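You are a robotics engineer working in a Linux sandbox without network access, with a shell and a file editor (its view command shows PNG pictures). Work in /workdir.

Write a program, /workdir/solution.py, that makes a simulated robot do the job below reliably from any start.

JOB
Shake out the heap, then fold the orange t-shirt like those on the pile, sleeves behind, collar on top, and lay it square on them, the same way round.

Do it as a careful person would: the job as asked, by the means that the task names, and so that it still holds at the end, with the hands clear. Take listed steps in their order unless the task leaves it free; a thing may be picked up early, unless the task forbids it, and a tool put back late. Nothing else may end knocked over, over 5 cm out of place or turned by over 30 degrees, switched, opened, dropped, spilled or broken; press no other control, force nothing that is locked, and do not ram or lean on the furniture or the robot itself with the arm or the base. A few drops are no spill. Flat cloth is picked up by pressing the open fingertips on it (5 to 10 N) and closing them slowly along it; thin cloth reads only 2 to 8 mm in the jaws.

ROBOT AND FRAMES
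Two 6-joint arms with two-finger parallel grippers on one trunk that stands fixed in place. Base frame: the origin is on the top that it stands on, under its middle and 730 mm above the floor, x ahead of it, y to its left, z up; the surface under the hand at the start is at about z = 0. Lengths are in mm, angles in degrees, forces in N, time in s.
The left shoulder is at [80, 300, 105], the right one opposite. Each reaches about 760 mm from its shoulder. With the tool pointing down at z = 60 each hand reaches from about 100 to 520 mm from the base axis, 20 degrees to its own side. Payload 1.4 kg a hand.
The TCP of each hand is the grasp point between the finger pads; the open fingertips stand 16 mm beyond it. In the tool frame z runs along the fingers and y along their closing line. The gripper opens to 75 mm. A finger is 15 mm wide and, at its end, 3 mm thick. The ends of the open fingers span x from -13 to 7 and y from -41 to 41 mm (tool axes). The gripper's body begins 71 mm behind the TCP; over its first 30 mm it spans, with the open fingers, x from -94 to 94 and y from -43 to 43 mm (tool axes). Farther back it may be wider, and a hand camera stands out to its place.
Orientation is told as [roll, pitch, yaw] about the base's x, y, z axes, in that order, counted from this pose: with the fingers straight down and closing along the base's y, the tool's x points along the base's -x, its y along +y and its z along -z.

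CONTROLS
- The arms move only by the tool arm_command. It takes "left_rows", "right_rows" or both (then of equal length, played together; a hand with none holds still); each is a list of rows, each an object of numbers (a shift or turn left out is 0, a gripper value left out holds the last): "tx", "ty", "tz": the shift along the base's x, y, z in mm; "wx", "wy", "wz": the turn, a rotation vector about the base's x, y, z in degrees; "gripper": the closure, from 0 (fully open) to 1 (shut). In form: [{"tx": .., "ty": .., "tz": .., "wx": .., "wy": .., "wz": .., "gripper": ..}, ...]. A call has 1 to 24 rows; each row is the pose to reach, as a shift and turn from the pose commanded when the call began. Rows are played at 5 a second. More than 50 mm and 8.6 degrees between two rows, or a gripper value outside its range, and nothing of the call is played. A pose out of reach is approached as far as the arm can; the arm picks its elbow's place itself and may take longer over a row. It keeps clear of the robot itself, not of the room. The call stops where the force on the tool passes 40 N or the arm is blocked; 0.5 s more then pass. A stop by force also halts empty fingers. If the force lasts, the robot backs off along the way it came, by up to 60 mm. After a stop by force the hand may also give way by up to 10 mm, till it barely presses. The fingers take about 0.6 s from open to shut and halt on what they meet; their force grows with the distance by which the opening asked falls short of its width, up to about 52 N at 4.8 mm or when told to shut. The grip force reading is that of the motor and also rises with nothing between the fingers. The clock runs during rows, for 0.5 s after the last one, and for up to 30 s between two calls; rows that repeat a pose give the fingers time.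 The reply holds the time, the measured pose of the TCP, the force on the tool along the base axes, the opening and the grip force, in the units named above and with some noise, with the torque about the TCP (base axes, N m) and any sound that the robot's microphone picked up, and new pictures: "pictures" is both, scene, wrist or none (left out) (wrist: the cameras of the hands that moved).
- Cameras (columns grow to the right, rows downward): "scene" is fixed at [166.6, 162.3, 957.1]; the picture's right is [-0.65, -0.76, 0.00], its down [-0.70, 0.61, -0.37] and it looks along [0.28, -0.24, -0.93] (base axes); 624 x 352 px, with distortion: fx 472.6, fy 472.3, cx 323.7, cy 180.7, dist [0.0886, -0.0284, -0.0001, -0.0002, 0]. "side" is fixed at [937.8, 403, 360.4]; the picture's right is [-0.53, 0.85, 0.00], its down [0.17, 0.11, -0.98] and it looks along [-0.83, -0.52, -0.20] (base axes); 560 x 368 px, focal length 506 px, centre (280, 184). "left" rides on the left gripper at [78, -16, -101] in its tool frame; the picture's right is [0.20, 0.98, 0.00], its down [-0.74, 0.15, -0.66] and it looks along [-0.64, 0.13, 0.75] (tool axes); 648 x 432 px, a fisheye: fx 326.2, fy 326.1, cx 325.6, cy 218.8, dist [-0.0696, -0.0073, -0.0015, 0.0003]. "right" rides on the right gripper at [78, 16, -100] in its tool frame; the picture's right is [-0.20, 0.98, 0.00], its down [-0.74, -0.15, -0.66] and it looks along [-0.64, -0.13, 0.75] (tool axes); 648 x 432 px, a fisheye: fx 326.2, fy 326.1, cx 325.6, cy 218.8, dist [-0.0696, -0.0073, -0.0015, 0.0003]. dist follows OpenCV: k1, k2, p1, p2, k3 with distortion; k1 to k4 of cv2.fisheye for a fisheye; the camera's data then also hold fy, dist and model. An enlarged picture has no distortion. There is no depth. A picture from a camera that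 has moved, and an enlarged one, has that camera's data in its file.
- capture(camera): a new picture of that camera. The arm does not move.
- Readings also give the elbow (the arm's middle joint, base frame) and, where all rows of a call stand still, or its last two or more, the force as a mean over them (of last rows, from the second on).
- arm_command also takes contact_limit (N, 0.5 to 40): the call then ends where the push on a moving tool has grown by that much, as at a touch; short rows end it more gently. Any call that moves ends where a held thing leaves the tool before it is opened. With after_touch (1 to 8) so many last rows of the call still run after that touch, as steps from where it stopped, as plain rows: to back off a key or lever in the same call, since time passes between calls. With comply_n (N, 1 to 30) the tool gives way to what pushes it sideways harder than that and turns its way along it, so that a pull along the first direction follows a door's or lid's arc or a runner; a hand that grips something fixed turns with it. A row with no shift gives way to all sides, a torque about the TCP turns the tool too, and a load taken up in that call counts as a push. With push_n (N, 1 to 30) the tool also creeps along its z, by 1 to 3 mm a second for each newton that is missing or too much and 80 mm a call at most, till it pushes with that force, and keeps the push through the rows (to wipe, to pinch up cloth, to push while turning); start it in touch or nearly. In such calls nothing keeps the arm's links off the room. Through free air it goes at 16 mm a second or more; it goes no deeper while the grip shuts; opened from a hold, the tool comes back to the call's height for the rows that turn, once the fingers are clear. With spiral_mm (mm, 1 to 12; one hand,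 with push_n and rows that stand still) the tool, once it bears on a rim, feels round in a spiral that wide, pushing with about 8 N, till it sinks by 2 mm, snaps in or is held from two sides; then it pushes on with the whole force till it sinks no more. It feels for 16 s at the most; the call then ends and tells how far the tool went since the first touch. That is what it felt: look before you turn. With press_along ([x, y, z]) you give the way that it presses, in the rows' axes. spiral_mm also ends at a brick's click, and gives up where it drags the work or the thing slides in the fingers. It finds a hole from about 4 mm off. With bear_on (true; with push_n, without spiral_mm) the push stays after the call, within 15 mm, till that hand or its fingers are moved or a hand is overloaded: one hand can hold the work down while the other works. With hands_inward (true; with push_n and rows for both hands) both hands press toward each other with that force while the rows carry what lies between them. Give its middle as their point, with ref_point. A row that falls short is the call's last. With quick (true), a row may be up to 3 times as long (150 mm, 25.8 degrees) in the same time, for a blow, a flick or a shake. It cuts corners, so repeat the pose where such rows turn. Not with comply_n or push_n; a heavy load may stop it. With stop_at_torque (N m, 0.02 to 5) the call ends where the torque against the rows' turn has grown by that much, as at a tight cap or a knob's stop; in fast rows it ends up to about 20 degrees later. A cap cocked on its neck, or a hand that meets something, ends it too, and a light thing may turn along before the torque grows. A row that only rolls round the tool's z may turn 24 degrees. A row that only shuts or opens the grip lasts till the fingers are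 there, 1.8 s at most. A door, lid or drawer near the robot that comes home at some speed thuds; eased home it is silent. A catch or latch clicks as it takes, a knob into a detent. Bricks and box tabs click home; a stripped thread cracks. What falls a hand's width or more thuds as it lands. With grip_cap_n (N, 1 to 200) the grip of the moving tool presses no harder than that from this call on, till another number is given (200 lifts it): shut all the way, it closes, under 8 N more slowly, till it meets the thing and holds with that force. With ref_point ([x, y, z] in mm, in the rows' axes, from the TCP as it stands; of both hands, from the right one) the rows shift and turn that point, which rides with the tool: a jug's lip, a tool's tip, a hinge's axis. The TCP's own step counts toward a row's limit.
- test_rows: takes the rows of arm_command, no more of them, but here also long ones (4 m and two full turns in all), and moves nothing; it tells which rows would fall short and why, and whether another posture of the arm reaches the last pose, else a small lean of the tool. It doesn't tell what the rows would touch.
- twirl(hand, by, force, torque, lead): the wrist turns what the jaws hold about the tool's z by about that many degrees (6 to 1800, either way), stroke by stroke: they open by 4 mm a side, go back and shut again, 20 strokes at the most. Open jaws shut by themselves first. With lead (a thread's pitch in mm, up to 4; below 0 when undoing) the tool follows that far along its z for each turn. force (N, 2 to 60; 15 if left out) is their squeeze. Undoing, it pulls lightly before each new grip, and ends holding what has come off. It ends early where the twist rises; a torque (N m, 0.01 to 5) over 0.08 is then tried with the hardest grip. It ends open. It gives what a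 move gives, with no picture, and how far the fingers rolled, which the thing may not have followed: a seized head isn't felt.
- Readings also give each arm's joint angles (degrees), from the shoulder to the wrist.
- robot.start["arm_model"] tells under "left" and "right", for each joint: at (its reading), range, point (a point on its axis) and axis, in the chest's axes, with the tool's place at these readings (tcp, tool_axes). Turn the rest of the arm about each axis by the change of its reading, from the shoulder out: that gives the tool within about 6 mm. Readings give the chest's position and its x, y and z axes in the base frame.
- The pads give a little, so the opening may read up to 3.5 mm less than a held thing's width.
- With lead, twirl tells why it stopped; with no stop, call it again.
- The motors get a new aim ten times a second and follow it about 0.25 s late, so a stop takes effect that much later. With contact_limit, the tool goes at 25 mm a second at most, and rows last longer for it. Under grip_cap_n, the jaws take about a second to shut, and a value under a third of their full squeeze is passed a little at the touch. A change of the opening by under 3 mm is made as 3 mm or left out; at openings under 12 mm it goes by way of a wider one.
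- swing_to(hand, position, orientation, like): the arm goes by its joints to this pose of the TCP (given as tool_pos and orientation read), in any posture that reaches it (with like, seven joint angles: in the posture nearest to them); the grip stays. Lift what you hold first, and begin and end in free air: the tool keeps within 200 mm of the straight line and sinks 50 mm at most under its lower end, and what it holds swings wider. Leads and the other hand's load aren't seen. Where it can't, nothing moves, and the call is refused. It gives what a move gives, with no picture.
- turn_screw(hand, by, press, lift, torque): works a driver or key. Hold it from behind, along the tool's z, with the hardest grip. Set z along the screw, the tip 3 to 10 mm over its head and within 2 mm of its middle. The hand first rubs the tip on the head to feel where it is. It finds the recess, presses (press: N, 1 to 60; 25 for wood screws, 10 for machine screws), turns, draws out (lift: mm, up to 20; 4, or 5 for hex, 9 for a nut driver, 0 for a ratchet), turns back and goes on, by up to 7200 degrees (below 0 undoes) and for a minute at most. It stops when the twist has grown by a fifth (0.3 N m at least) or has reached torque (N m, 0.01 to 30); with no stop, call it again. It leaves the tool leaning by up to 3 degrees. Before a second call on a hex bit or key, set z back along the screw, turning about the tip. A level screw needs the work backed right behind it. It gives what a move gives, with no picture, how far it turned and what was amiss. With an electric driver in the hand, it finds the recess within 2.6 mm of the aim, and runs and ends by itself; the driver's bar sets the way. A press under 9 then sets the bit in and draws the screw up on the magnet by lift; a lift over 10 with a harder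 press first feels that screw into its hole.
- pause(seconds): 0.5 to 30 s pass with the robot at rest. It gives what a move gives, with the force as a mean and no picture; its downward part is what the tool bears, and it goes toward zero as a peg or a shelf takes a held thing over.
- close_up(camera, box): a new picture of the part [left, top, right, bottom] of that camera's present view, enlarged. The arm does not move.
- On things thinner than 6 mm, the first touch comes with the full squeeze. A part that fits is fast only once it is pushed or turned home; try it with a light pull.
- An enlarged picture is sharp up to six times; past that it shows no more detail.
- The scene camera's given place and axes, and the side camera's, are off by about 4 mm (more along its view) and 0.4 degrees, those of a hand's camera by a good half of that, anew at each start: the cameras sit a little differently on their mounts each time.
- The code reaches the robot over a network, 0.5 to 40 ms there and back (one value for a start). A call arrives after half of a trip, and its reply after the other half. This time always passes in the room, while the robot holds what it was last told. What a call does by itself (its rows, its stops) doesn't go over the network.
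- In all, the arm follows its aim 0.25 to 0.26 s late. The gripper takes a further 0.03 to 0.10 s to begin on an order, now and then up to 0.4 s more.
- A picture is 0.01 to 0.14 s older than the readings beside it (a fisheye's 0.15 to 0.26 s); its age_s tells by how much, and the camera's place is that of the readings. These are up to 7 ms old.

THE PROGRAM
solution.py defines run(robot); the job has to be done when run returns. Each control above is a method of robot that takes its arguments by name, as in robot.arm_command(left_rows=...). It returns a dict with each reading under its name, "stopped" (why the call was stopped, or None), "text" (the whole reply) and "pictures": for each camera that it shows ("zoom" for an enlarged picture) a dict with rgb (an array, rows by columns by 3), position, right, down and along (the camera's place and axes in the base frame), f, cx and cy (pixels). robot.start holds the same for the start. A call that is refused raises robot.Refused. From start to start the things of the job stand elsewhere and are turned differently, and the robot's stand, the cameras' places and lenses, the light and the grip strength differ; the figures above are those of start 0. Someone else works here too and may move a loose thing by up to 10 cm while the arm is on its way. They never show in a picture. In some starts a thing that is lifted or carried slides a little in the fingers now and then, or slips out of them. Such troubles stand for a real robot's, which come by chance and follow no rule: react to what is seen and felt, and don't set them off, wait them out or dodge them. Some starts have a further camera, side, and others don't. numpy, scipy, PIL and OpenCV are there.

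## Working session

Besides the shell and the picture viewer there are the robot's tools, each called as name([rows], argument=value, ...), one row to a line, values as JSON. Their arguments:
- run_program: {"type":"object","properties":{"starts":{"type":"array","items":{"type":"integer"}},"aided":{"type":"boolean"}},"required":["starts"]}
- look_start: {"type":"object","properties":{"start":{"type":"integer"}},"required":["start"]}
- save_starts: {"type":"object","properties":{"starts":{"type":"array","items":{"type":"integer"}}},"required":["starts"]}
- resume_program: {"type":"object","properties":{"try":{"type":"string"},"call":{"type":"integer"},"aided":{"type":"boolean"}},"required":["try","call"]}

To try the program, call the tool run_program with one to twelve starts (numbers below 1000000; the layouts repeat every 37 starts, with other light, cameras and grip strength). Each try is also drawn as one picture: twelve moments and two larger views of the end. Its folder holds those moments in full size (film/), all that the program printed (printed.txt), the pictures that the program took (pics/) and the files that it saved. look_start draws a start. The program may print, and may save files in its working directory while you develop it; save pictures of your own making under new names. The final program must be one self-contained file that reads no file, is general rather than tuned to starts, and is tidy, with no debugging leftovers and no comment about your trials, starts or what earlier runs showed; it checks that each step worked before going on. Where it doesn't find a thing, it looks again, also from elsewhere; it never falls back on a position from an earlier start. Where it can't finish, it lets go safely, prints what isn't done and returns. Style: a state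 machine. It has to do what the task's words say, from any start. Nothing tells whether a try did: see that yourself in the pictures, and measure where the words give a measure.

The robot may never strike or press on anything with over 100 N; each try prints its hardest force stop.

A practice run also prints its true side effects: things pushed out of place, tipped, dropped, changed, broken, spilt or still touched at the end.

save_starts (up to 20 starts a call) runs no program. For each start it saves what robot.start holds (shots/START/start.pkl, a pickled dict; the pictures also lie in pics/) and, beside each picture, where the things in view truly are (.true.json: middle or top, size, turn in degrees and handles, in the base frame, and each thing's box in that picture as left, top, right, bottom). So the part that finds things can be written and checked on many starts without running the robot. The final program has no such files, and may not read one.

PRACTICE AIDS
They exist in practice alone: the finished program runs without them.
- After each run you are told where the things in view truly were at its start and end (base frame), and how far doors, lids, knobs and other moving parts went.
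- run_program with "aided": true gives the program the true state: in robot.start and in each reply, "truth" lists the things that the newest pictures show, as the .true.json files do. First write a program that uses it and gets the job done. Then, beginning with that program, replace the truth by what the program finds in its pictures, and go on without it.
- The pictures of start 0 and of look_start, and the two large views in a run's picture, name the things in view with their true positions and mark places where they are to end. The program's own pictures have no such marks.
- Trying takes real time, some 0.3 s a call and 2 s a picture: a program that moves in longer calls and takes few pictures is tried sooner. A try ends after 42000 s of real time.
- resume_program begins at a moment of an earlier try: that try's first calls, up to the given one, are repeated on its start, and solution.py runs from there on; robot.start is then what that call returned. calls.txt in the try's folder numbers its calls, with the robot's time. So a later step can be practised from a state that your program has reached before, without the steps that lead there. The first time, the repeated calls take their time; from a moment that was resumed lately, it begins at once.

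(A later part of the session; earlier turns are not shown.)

View /workdir/dev/m.png

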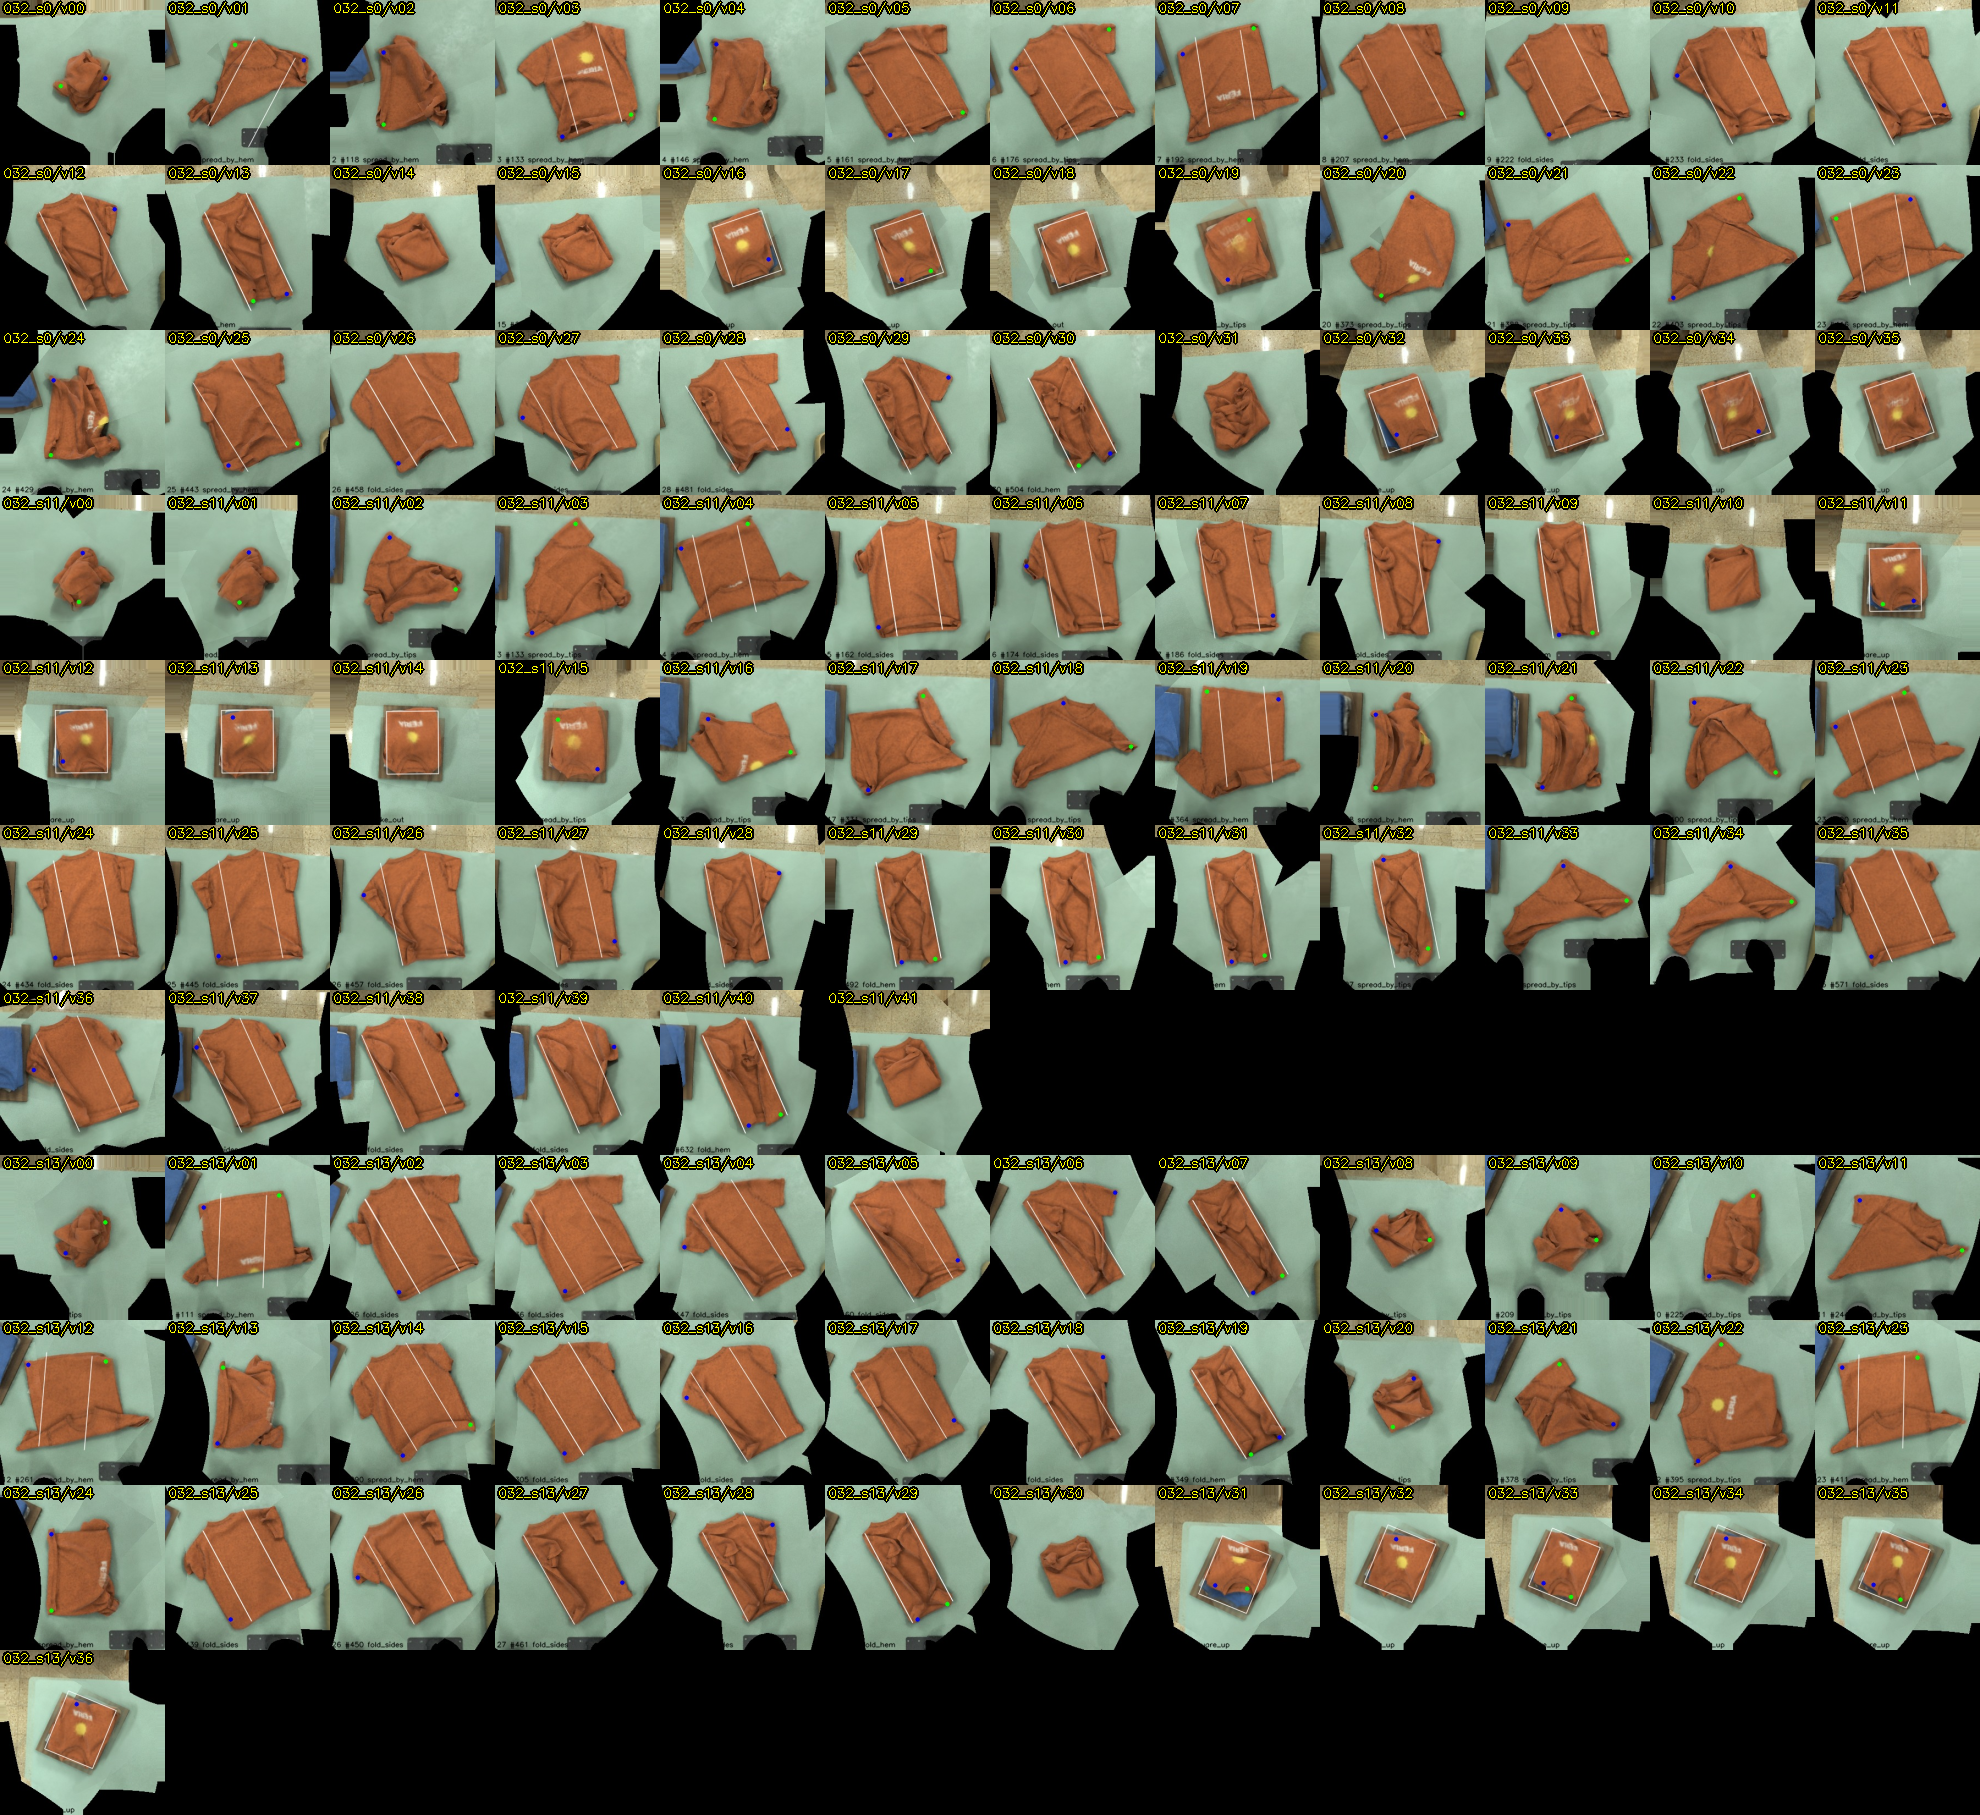

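```bash
cd /workdir; ls; ls dev dev/src; wc -l dev/src/*; ls -d */ | head -50
```

```text
dev
pics
runs
shots
solution.py
start0
dev:
ba.py
ba16.pkl
ba2.py
ba28.pkl
ba31.pkl
ba8.pkl
balls.pkl
build.py
cal12.pkl
cal20.pkl
cal25.pkl
cal3.pkl
cal31.pkl
cal33.pkl
cal4.pkl
cal6.pkl
cam.py
cf0.py
cf1.py
col.py
coll.pkl
e1.py
e2.py
e3.py
e4.py
e5.py
e6.py
ed.py
f1.py
f2.py
f3.py
f4.py
f5.py
fake.py
fl.py
g1.py
g2.py
g3.py
g4.py
g5.py
g6.py
gl.py
h1.py
hook.py
hv.py
kin0.py
last.sh
ld.py
lib0.py
look.py
look2.py
m.png
m0.png
m1.png
m12.png
m24.png
m36.png
mk.py
mont.py
mont2.py
pool.pkl
pool.py
pool2.pkl
rows.py
sh.sh
src
src_v1
src_v2
src_v3
src_v4
sum.py
surv.py
survey.txt
t.py
t1.py
t10.py
t11.py
t12.py
t13.py
t14.py
t15.py
t16.py
t17.py
t18.py
t19.py
t2.py
t3.py
t4.py
t5.py
t6.py
t7.py
t8.py
t9.py
tcal.py
tfake.py
trace.py
tres.py
x0.py
x1.py

dev/src:
a_kin.py
b_cam.py
c_rig.py
d_look.py
e_hold.py
f_spread.py
g_shirt.py
h_fold.py
j_job.py
  201 dev/src/a_kin.py
  148 dev/src/b_cam.py
  133 dev/src/c_rig.py
  163 dev/src/d_look.py
  216 dev/src/e_hold.py
  168 dev/src/f_spread.py
  245 dev/src/g_shirt.py
  119 dev/src/h_fold.py
  286 dev/src/j_job.py
 1679 total
dev/
pics/
runs/
shots/
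start0/
```

```bash
cd /workdir; cat dev/src/a_kin.py dev/src/b_cam.py dev/src/c_rig.py
```

```text
"""Shake out a heaped t-shirt, fold it like those on the pile and lay it on them."""
import copy
import itertools
import re
from contextlib import suppress
from dataclasses import dataclass, replace
from enum import Enum

import cv2
import numpy as np
from scipy import ndimage
from scipy.spatial.transform import Rotation

# Lengths are in mm and angles in degrees throughout.

# ---------------------------------------------------------------- geometry

UP = np.array([0.0, 0.0, 1.0])


def norm(v):
    return np.linalg.norm(v, axis=-1)


def unit(v):
    return v / (norm(v)[..., None] + 1e-9)


def heading(deg):
    return np.stack([np.cos(np.radians(deg)), np.sin(np.radians(deg))], -1)


def angle(v):
    return np.degrees(np.arctan2(v[..., 1], v[..., 0]))


def wrap(deg, period=360.0):
    return (deg + period / 2) % period - period / 2


def left_of(v):
    return np.stack([-v[..., 1], v[..., 0]], -1)


def at_height(xy, z):
    xy = np.asarray(xy, float)[..., :2]
    return np.concatenate([xy, np.broadcast_to(np.asarray(z, float)[..., None], xy[..., :1].shape)], -1)


def turn(axis, deg):
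    """Rotation matrices about the x (0), y (1) or z (2) axis."""
    a = np.radians(deg)
    i, j = (axis + 1) % 3, (axis + 2) % 3
    m = np.zeros(np.shape(a) + (3, 3))
    m[..., axis, axis] = 1.0
    m[..., i, i] = m[..., j, j] = np.cos(a)
    m[..., j, i], m[..., i, j] = np.sin(a), -np.sin(a)
    return m


@dataclass
class Frame:
    """A place and a bearing on the table. Its own coordinates count along the bearing and to the left of it."""
    origin: np.ndarray
    bearing: float

    def place(self, local):
        return self.origin + np.asarray(local, float) @ turn(2, self.bearing)[:2, :2].T

    def ahead(self, distance):
        return Frame(self.place([distance, 0.0]), self.bearing)

    def turned(self, deg):
        return Frame(self.origin, self.bearing + deg)

    def local(self, xy):
        return (np.asarray(xy)[..., :2] - self.origin) @ turn(2, self.bearing)[:2, :2]


# ---------------------------------------------------------------- arm model

HANDS = ("left", "right")
OTHER = {"left": "right", "right": "left"}
FINGERS_DOWN = np.diag([-1.0, 1.0, -1.0])
UPPER_ARM, FOREARM, WRIST, ELBOW_SET = 264.0, 252.3, 74.0, 13.77
TOOL = np.array([44.0, 0.0, 166.3])
JOINT_LOW = np.array([-144.0, -60.0, 30.0, -84.0, 12.0, -114.0])
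JOINT_HIGH = np.array([168.0, 108.0, 148.0, 85.0, 168.0, 114.0])
STIFFNESS = np.array([80.0, 80.0, 80.0, 35.0, 18.0, 18.0]) * 1000.0  # N mm for each radian
MID_RANGE = np.array([0.0, 25.0, 75.0, 80.0, 90.0, 0.0])
# The arm as balls (x, y, z, radius) on its foot, upper arm, forearm, wrist and gripper.
LINK_BALLS = [np.array(balls, float) for balls in (
    [[0, 74, -66, 36], [0, -74, -66, 36], [0, 0, -32, 52]],
    [[-12, 0, 0, 55], [-4, 0, 42, 46], [0, 0, 100, 38], [0, 0, 155, 40], [0, 0, 210, 40], [0, 0, 264, 48]],
    [[-58, 0, 0, 46], [-55, 0, 60, 46], [-35, 0, 125, 40], [-15, 0, 195, 46], [0, 0, 252, 46]],
    [[-5, 0, 74, 40], [-78, 0, 82, 27], [-78, 0, 45, 27]],
    [[-44, 0, -125, 36], [-44, 0, -75, 32], [-85, 41, -55, 14], [-85, -41, -55, 14], [0, 44, -53, 12],
     [0, -44, -53, 12], [42, -12, -119, 14], [87, -20, -107, 18], [-4, 24, 4, 14], [-4, -24, 4, 14]])]
BALL_RADII = np.vstack(LINK_BALLS)[:, 3]
UP_TO_ELBOW, FROM_ELBOW, LONG_LINKS, FROM_WRIST = slice(8), slice(8, None), slice(2, 14), slice(14, None)
WRIST_AND_PALM = slice(13, -2)
MAST_BALLS = at_height(np.full((14, 2), [-12.0, 0.0]), np.arange(20.0, 580.0, 40.0))
MAST_RADII = np.where(MAST_BALLS[:, 2] < 130, 52.0, 32.0)


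class Arm:
    """Kinematics of one arm. Joint values are always motor readings; poses are where the tool really is."""

    def __init__(self, hand, errors=None):
        self.side = 1.0 if hand == "left" else -1.0
        self.foot = self.base = np.array([60.0, 300.0 * self.side, 105.0])
        self.offsets, self.sags = np.zeros(6), False
        if errors is not None:
            # The joints' offsets turn the tool everywhere, but hardly shift it in the middle of its range.
            self.errors, middle = errors, self.pose(MID_RANGE)[0]
            self.offsets, shift, self.camera_shift, self.camera_turn = np.split(errors, [6, 9, 12])
            self.base, self.sags = self.foot + shift + middle - self.pose(MID_RANGE)[0], True

    def deviation(self, q):
        """What the joints stand off their readings: fixed offsets and the sag under the links' weight."""
        d = np.zeros(q.shape) + self.offsets
        if self.sags:
            levers = np.sin(np.radians(np.cumsum(q[..., 1:4], -1) - [0.0, ELBOW_SET, 0.0]))
            d[..., 1:4] += levers @ np.array([[0.65, 0.0, 0.0], [0.39, 0.35, 0.0], [0.12, 0.11, 0.3]])
        return d

    def chain(self, q):
        """The place and the axes of the upper arm, the forearm, the wrist and the tool."""
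        q = np.asarray(q, float)
        j1, j2, j3, j4, j5, j6 = np.moveaxis(q + self.deviation(q), -1, 0)
        yaw = turn(2, -self.side * j1)
        upper, fore, hand = (yaw @ turn(1, a) for a in (j2, j2 + j3 - ELBOW_SET, j2 + j3 + j4))
        shoulder = self.base + 20.0 * yaw[..., 0]
        elbow = shoulder + UPPER_ARM * upper[..., 2]
        wrist = elbow + FOREARM * fore[..., 2]
        axes = hand @ turn(0, -self.side * (j5 - 90.0)) @ turn(2, -self.side * j6)
        return (shoulder, upper), (elbow, fore), (wrist, hand), (wrist + WRIST * hand[..., 2] + axes @ TOOL, axes)

    def pose(self, q):
        return self.chain(q)[-1]

    def balls(self, q):
        links = (self.foot + np.zeros(np.shape(q)[:-1] + (3,)), np.eye(3)), *self.chain(q)
        return np.concatenate([place[..., None, :] + balls[:, :3] * [1.0, self.side, 1.0] @ np.swapaxes(axes, -1, -2)
                               for (place, axes), balls in zip(links, LINK_BALLS)], -2)

    def joints(self, p, axes):
        """Readings that put the tool at this pose; NaN where it is out of reach."""
        d = p - axes @ TOOL - self.base
        out = at_height(heading(angle(d)), 0.0)
        x, z = axes[..., 0], axes[..., 2]
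        pitch = np.arctan2((z * out).sum(-1), z[..., 2]) % (2 * np.pi)
        r = norm(d[..., :2]) - 20.0 - WRIST * np.sin(pitch)
        h = d[..., 2] - WRIST * np.cos(pitch)
        bend = np.arccos(np.clip((r * r + h * h - UPPER_ARM ** 2 - FOREARM ** 2) / (2 * UPPER_ARM * FOREARM), -1, 1))
        j2 = np.arctan2(r, h) - np.arctan2(FOREARM * np.sin(bend), UPPER_ARM + FOREARM * np.cos(bend))
        j3 = bend + np.radians(ELBOW_SET)
        j5 = np.pi / 2 + self.side * np.arcsin(np.clip(np.cross(out, z)[..., 2], -1, 1))
        unrolled = out * np.cos(pitch)[..., None] - UP * np.sin(pitch)[..., None]
        j6 = -self.side * np.arctan2((np.cross(unrolled, x) * z).sum(-1), (unrolled * x).sum(-1))
        real = np.degrees(np.stack([-self.side * np.radians(angle(d)), j2, j3, pitch - j2 - j3, j5, j6], -1))
        q = real - self.deviation(real - self.offsets)
        return np.where(((q > JOINT_LOW) & (q < JOINT_HIGH)).all(-1, keepdims=True), q, np.nan)

    def pressing(self, q, newtons):
        """The aim with which the soft joints, held up at q, press the tool down with this force."""
        levers = (self.pose(q + np.degrees(1e-3) * np.eye(6))[0] - self.pose(q)[0])[:, 2] / 1e-3
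        return q - np.degrees(newtons * levers / STIFFNESS)

    def bearing(self, p):
        return angle(np.asarray(p)[..., :2] - self.base[:2])


def own_gap(balls):
    """Least distance of a hand from its own foot and upper arm, and of the arm from the robot's mast."""
    own = ball_gap(balls[..., FROM_WRIST, :], BALL_RADII[FROM_WRIST], balls[..., UP_TO_ELBOW, :], BALL_RADII[UP_TO_ELBOW])
    mast = norm(balls[..., :2] - [-6.0, 0.0]) - BALL_RADII - np.where(balls[..., 2] < 100, 52.0, 30.0)
    return np.minimum(own, mast.min(-1))


def ball_gap(a, a_radii, b, b_radii):
    squares = (a * a).sum(-1)[..., None] + (b * b).sum(-1)[..., None, :] - 2.0 * a @ np.swapaxes(b, -1, -2)
    return (np.sqrt(np.abs(squares)) - (a_radii[:, None] + b_radii)).min((-1, -2))


def arms_gap(a, b):
    return ball_gap(a, BALL_RADII, b, BALL_RADII)


NOMINAL = {hand: Arm(hand) for hand in HANDS}


def read_pose(reply, hand):
    axes = Rotation.from_euler("xyz", reply[hand + "_orientation"], degrees=True).as_matrix() @ FINGERS_DOWN
    return np.array(reply[hand + "_tool_pos"], float), axes


def read_joints(reply, hand):
    return np.delete(np.array(reply[hand + "_joint angles"], float), 2)


# ---------------------------------------------------------------- hand cameras

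class Camera:
    """The fisheye on one hand: its lens, its seat on the tool and the part of the picture that the hand leaves free."""

    def __init__(self, reply, hand):
        picture = reply["pictures"][hand]
        p, axes = read_pose(reply, hand)
        self.seat = axes.T @ (np.asarray(picture["position"]) - p)
        self.axes = Rotation.from_matrix(axes.T @ np.stack([picture[k] for k in ("right", "down", "along")], 1))
        self.focal = np.array([picture["f"], picture["fy"]])
        self.centre = np.array([picture["cx"], picture["cy"]]) - 0.5
        self.lens = np.r_[np.asarray(picture["dist"])[::-1], 1.0]

    def place(self, arm, q):
        p, axes = arm.pose(q)
        seated = Rotation.from_rotvec(arm.camera_turn, degrees=True) * self.axes
        return p + axes @ (self.seat + arm.camera_shift), axes @ seated.as_matrix()

    def pixels(self, local):
        across = np.hypot(local[..., 0], local[..., 1]) + 1e-6
        theta = np.minimum(np.arctan2(across, local[..., 2]), 1.4)
        scale = theta * np.polyval(self.lens.astype(local.dtype), theta * theta) / across
        return local[..., :2] * scale[..., None] * self.focal.astype(local.dtype) + self.centre.astype(local.dtype)

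    def rays(self, pixels):
        flat = (pixels - self.centre) / self.focal
        theta = bent = norm(flat)
        for _ in range(8):
            theta = bent / np.polyval(self.lens, theta * theta)
        return at_height(unit(flat) * np.sin(theta)[..., None], np.cos(theta))

    def margin(self, pixels):
        """How many pixels inside the picture and clear of the shut fingers these lie."""
        u, v = np.abs(pixels[..., 0] - self.centre[0]), pixels[..., 1]
        return np.minimum.reduce([v - 2, 318 - np.hypot(u, v - self.centre[1]), 0.62 * (150 + 1.25 * u - v), 320 - v])


@dataclass
class View:
    """One picture of a hand camera and the joints of both arms when it was taken."""
    hand: str
    rgb: np.ndarray
    joints: dict


def hidden(origin, points, balls, radii):
    """Whether one of the balls is in the way from origin (..., 3) to each of the points (n, 3)."""
    sights, centres = unit(points - origin[..., None, :]), balls - origin[..., None, :]
    grazing = np.sqrt(np.maximum(norm(centres) ** 2 - radii ** 2, 0.0))
    return (sights @ np.swapaxes(centres, -1, -2) > grazing[..., None, :]).any(-1)


def sighting(rig, hand, joints, points):
    """For a hand's camera: its place, the pixels of these points, and how many pixels clear each one is."""
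    camera, arm = rig.cameras[hand], rig.arms[hand]
    origin, axes = camera.place(arm, joints[hand])
    pixels = camera.pixels(((points - origin[..., None, :]) @ axes).astype(np.float32))
    others = np.vstack([rig.arms[OTHER[hand]].balls(joints[OTHER[hand]])[2:], MAST_BALLS])
    blocked = hidden(origin, points, arm.balls(joints[hand])[..., LONG_LINKS, :], BALL_RADII[LONG_LINKS] + 4)
    blocked |= hidden(origin, points, others, np.r_[np.maximum(BALL_RADII[2:] + 4, 28), MAST_RADII])
    return origin, pixels, np.where(blocked, -1.0, camera.margin(pixels))


class Grid:
    """A patch of a level plane as a picture whose columns run along x and whose rows run along y."""

    def __init__(self, points, border, step):
        points = np.reshape(points, (-1, 2))
        self.low, self.step = points.min(0) - border, step
        ticks = [np.arange(low, high + step / 2, step) for low, high in zip(self.low, points.max(0) + border)]
        self.points = np.stack(np.meshgrid(*ticks), -1)
        self.shape = self.points.shape[:2]

    def cells(self, xy):
        return (np.asarray(xy)[..., :2] - self.low) / self.step

    def sample(self, image, xy):
        cells = np.clip(np.rint(np.nan_to_num(self.cells(xy))), 0, np.array(self.shape[::-1]) - 1).astype(int)
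        return image[cells[..., 1], cells[..., 0]]

    def fill(self, polygon):
        corners = np.rint(8 * self.cells(polygon)).astype(np.int32)
        return cv2.fillPoly(np.zeros(self.shape, np.uint8), [corners], 1, shift=3) > 0

    def outline(self, mask):
        """The border of the largest blob, or None."""
        borders = cv2.findContours(mask.astype(np.uint8), cv2.RETR_EXTERNAL, cv2.CHAIN_APPROX_NONE)[0]
        return max(borders, key=cv2.contourArea)[:, 0] * self.step + self.low if borders else None

    def picture(self, rig, view, z):
        """A view laid on this patch at height z, and its pixels to the mm (zero where it shows nothing)."""
        points = at_height(self.points.reshape(-1, 2), z)
        origin, pixels, margin = sighting(rig, view.hand, view.joints, points)
        detail = rig.cameras[view.hand].focal[0] * (origin[2] - z) / norm(points - origin) ** 2
        rgb = cv2.remap(view.rgb, pixels.reshape(*self.shape, 2), None, cv2.INTER_LINEAR)
        return rgb.astype(np.float32), np.where(margin > 0, detail, 0.0).reshape(self.shape)


# ---------------------------------------------------------------- self-calibration

# Expected size of: six joint offsets, the shift of the arm's foot, the camera's shift and its turn.
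ERROR_SIZES = np.array([0.5, 0.4, 0.5, 2.5, 2.0, 3.0, 1.2, 1.2, 1.2, 1.6, 1.6, 1.6, 0.25, 0.25, 0.25])
# The marks are the ends of the dark plates on which the arms stand, each with the way it points along y.
MARKS = [(np.array([60.0, foot + 75.0 * way]), way) for foot in (300.0, -300.0) for way in (1, -1)]
PLATE_Z = 2.0


def find_marks(rig, view, reach):
    """The marks that show within reach of where they are expected, each with the pixel that shows it."""
    for mark, way in MARKS:
        grid, core = Grid(mark, 48.0 + reach, 1.0), Grid(mark, np.array([48.0, 40.0]), 1.0)
        if sighting(rig, view.hand, view.joints, at_height([mark], PLATE_Z))[2][0] < 5:
            continue
        across, along = np.moveaxis(core.points - mark, -1, 0)
        pattern = cv2.GaussianBlur(((np.abs(across) > 36) | (way * along > 25)).astype(np.float32), (0, 0), 1.5)
        rgb, detail = grid.picture(rig, view, PLATE_Z)
        used = (way * along > -15).astype(np.float32)
        scores = np.nan_to_num(cv2.matchTemplate(rgb[..., 1], pattern, cv2.TM_CCOEFF_NORMED, mask=used), posinf=0.0)
        _, score, _, corner = cv2.minMaxLoc(scores)
        seen = grid.low + corner + mark - core.low
        if score > 0.8 and grid.sample(detail, seen) > 0.15:
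            yield at_height(mark, PLATE_Z), sighting(rig, view.hand, view.joints, at_height([seen], PLATE_Z))[1][0]


def calibrate(rig, hand, views):
    """Fit an arm's errors to where its camera sees the marks; gives the number of sightings that agree."""
    camera, x, agreeing = rig.cameras[hand], np.zeros(len(ERROR_SIZES)), 0
    for reach, tolerances in ((60.0, (30, 15, 8, 5, 3, 3)), (20.0, (3, 2, 2)), (12.0, (2, 2))):
        found = [(v.joints[hand], *pair) for v in views if v.hand == hand for pair in find_marks(rig, v, reach)]
        if not found:
            return 0
        joints, marks, pixels = map(np.array, zip(*found))

        def misses(scaled):
            origins, axes = camera.place(Arm(hand, scaled * ERROR_SIZES), joints)
            return (camera.pixels(np.einsum("ni,nij->nj", marks - origins, axes)) - pixels).ravel()

        for tolerance in tolerances:
            miss = misses(x)
            slopes = np.stack([(misses(x + 1e-3 * step) - miss) / 1e-3 for step in np.eye(len(x))], 1)
            weighted = slopes.T * np.repeat(1.5 / (1.0 + (norm(miss.reshape(-1, 2)) / tolerance) ** 2), 2)
            x -= np.linalg.solve(weighted @ slopes + np.eye(len(x)), weighted @ miss + x)
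        rig.arms[hand] = Arm(hand, x * ERROR_SIZES)
        agreeing = int((norm(misses(x).reshape(-1, 2)) < 2.5).sum())
    return agreeing


# ---------------------------------------------------------------- motion

class Setback(Exception):
    """A step did not go as planned, so that the things have to be looked at anew."""


PARK = np.array([-60.0, -20.0, 75.0, 80.0, 90.0, 0.0])
DRAWN_IN = np.array([-60.0, -38.0, 65.0, 80.0, 90.0, 0.0])
JAWS, HELD_WIDTH = 75.0, 0.9
ROW_NAMES = ("tx", "ty", "tz", "wx", "wy", "wz", "gripper")
# Paces, as the longest step between two rows.
CREEP, GENTLE, CARRYING, STEADY, BRISK, FLICK = 14.0, 26.0, 33.0, 46.0, 90.0, 140.0


def between(keys, stations):
    """Values at fractional row numbers of a table."""
    keys = np.asarray(keys, float)
    flat = keys.reshape(len(keys), -1)
    columns = [np.interp(stations, np.arange(len(keys)), column) for column in flat.T]
    return np.stack(columns, -1).reshape(np.shape(stations) + keys.shape[1:])


def dense(keys, count):
    """A table with `count` rows on each of its legs."""
    return between(keys, np.arange(count * (len(keys) - 1) + 1) / count)


class Rig:
    """Both arms. Moves are queued as rows of postures and jaw openings, and played by flush."""

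    def __init__(self, robot):
        self.robot, self.reply = robot, robot.start
        self.cameras = {hand: Camera(robot.start, hand) for hand in HANDS}
        self.arms = {hand: Arm(hand, np.zeros(len(ERROR_SIZES))) for hand in HANDS}
        self.random = np.random.default_rng(0)
        self.opening = dict.fromkeys(HANDS, JAWS)
        self.queue, self.aim, self.commanded = [], {}, {}
        self.take_stock()

    def take_stock(self):
        self.queue = []
        self.aim = self.joints()
        self.commanded = {hand: read_pose(self.reply, hand) for hand in HANDS}

    def joints(self):
        return {hand: read_joints(self.reply, hand) for hand in HANDS}

    def lag(self, hand):
        """How far the tool is held back from its aim."""
        return np.subtract(*self.arms[hand].pose([self.aim[hand], read_joints(self.reply, hand)])[0])

    def width(self, hand):
        return self.reply[hand + "_width"]

    def stay(self, rows=1, openings=None):
        self.opening = {**self.opening, **(openings or {})}
        self.queue += [(self.aim, self.opening)] * rows

    def lead(self, paths, pace, openings=None):
        """Queue rows that take each of these hands through its postures, all in step."""
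        keys = {hand: np.vstack([self.aim[hand], path]) for hand, path in paths.items()}
        legs = max(map(len, keys.values())) - 1
        stations = np.linspace(0, legs, 24 * legs + 1)
        effort = np.full(24 * legs, 1e-6)
        for hand, postures in keys.items():
            p, axes = NOMINAL[hand].pose(between(postures, stations))
            turns = Rotation.from_matrix(axes[1:] @ axes[:-1].transpose(0, 2, 1)).magnitude()
            effort = np.maximum.reduce([effort, norm(np.diff(p, axis=0)), 6.0 * np.degrees(turns)])
        spent = np.r_[0.0, np.cumsum(effort)]
        for station in np.interp(np.linspace(0, spent[-1], int(np.ceil(spent[-1] / pace)) + 1)[1:], spent, stations):
            self.aim = {**self.aim, **{hand: between(postures, station) for hand, postures in keys.items()}}
            self.stay(1, openings)

    def rows(self, hand, steps):
        """These steps as a table of shifts, turns and closures from the pose commanded last."""
        origin, origin_axes = self.commanded[hand]
        p, axes = NOMINAL[hand].pose([aim[hand] for aim, _ in steps])
        turns = Rotation.from_matrix(axes @ origin_axes.T).as_rotvec(degrees=True)
        return np.c_[p - origin, turns, [1.0 - opening[hand] / JAWS for _, opening in steps]]

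    def flush(self):
        while self.queue:
            tables = {hand: self.rows(hand, self.queue[:24]) for hand in HANDS}
            # A call stays short of a half turn, where the rotation vector jumps.
            count = min(np.cumprod(norm(table[:, 3:6]) < 160.0).sum() for table in tables.values())
            rows = {h + "_rows": [dict(zip(ROW_NAMES, row)) for row in tables[h][:count].tolist()] for h in HANDS}
            try:
                self.reply = self.robot.arm_command(**rows, quick=True)
            except self.robot.Refused as refusal:
                self.queue, self.aim = [], self.joints()
                raise Setback(f"a move was refused: {refusal}") from refusal
            stop = self.reply["stopped"] or ""
            slip = re.search(r"row (\d+) \((left|right) hand\): the held thing left", stop)
            if slip and self.width(slip[2]) >= HELD_WIDTH:
                # Cloth that buckles between the jaws ends a call as if it had slipped out.
                self.commanded = {hand: read_pose(self.reply, hand) for hand in HANDS}
                self.queue = self.queue[max(int(slip[1]) - 1, 1):]
            elif stop or "out of reach" in self.reply["text"]:
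                self.take_stock()
                raise Setback(f"a move ended early: {stop or 'out of reach'}")
            else:
                self.commanded = {hand: NOMINAL[hand].pose(self.queue[count - 1][0][hand]) for hand in HANDS}
                self.queue = self.queue[count:]

    def gaps(self, pairs):
        """For pairs of postures: each arm's height over the table and gap to the robot, and the gap between them."""
        balls = [self.arms[hand].balls(pairs[:, i]) for i, hand in enumerate(HANDS)]
        heights = [(b[:, FROM_ELBOW, 2] - BALL_RADII[FROM_ELBOW]).min(-1) for b in balls]
        return np.stack(heights + [own_gap(b) for b in balls] + [arms_gap(*balls)], -1)

    def travel(self, goals, openings=None):
        """Queue a way through free air to these postures."""
        ends = np.array([[self.aim[hand] for hand in HANDS], [goals.get(hand, self.aim[hand]) for hand in HANDS]])
        needed = np.minimum([100.0, 100.0, 15.0, 15.0, 30.0], self.gaps(ends).min(0) - 3.0)
        # Detours lead through blends of the two ends and the drawn-in posture, with the first joint blended apart.
        blends = self.random.dirichlet([0.3] * 3, (1500, 2, 2, 2))[..., [0, 1, 1, 1, 1, 1], :]
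        detours = (blends * np.stack([*ends, [DRAWN_IN] * 2], -1)).sum(-1)
        ways = [ends] + [np.array([ends[0], *detour[:1 + i % 2], ends[1]]) for i, detour in enumerate(detours)]
        for way in sorted(ways, key=lambda w: np.abs(np.diff(w, axis=0)).max((1, 2)).sum() + 10 * len(w)):
            if (self.gaps(between(way, np.linspace(0, len(way) - 1, 20 * len(way)))) > needed).all():
                for pair in way[1:]:
                    self.lead(dict(zip(HANDS, pair)), BRISK, openings)
                return
        raise Setback("the arms find no free way")

    def photograph(self, hand, q):
        """A view from this posture, with the other arm parked."""
        self.travel({hand: q, OTHER[hand]: PARK}, dict.fromkeys(HANDS, 0.0))
        self.stay(2)
        self.flush()
        return View(hand, self.robot.capture(camera=hand)["pictures"][hand]["rgb"], self.joints())
```

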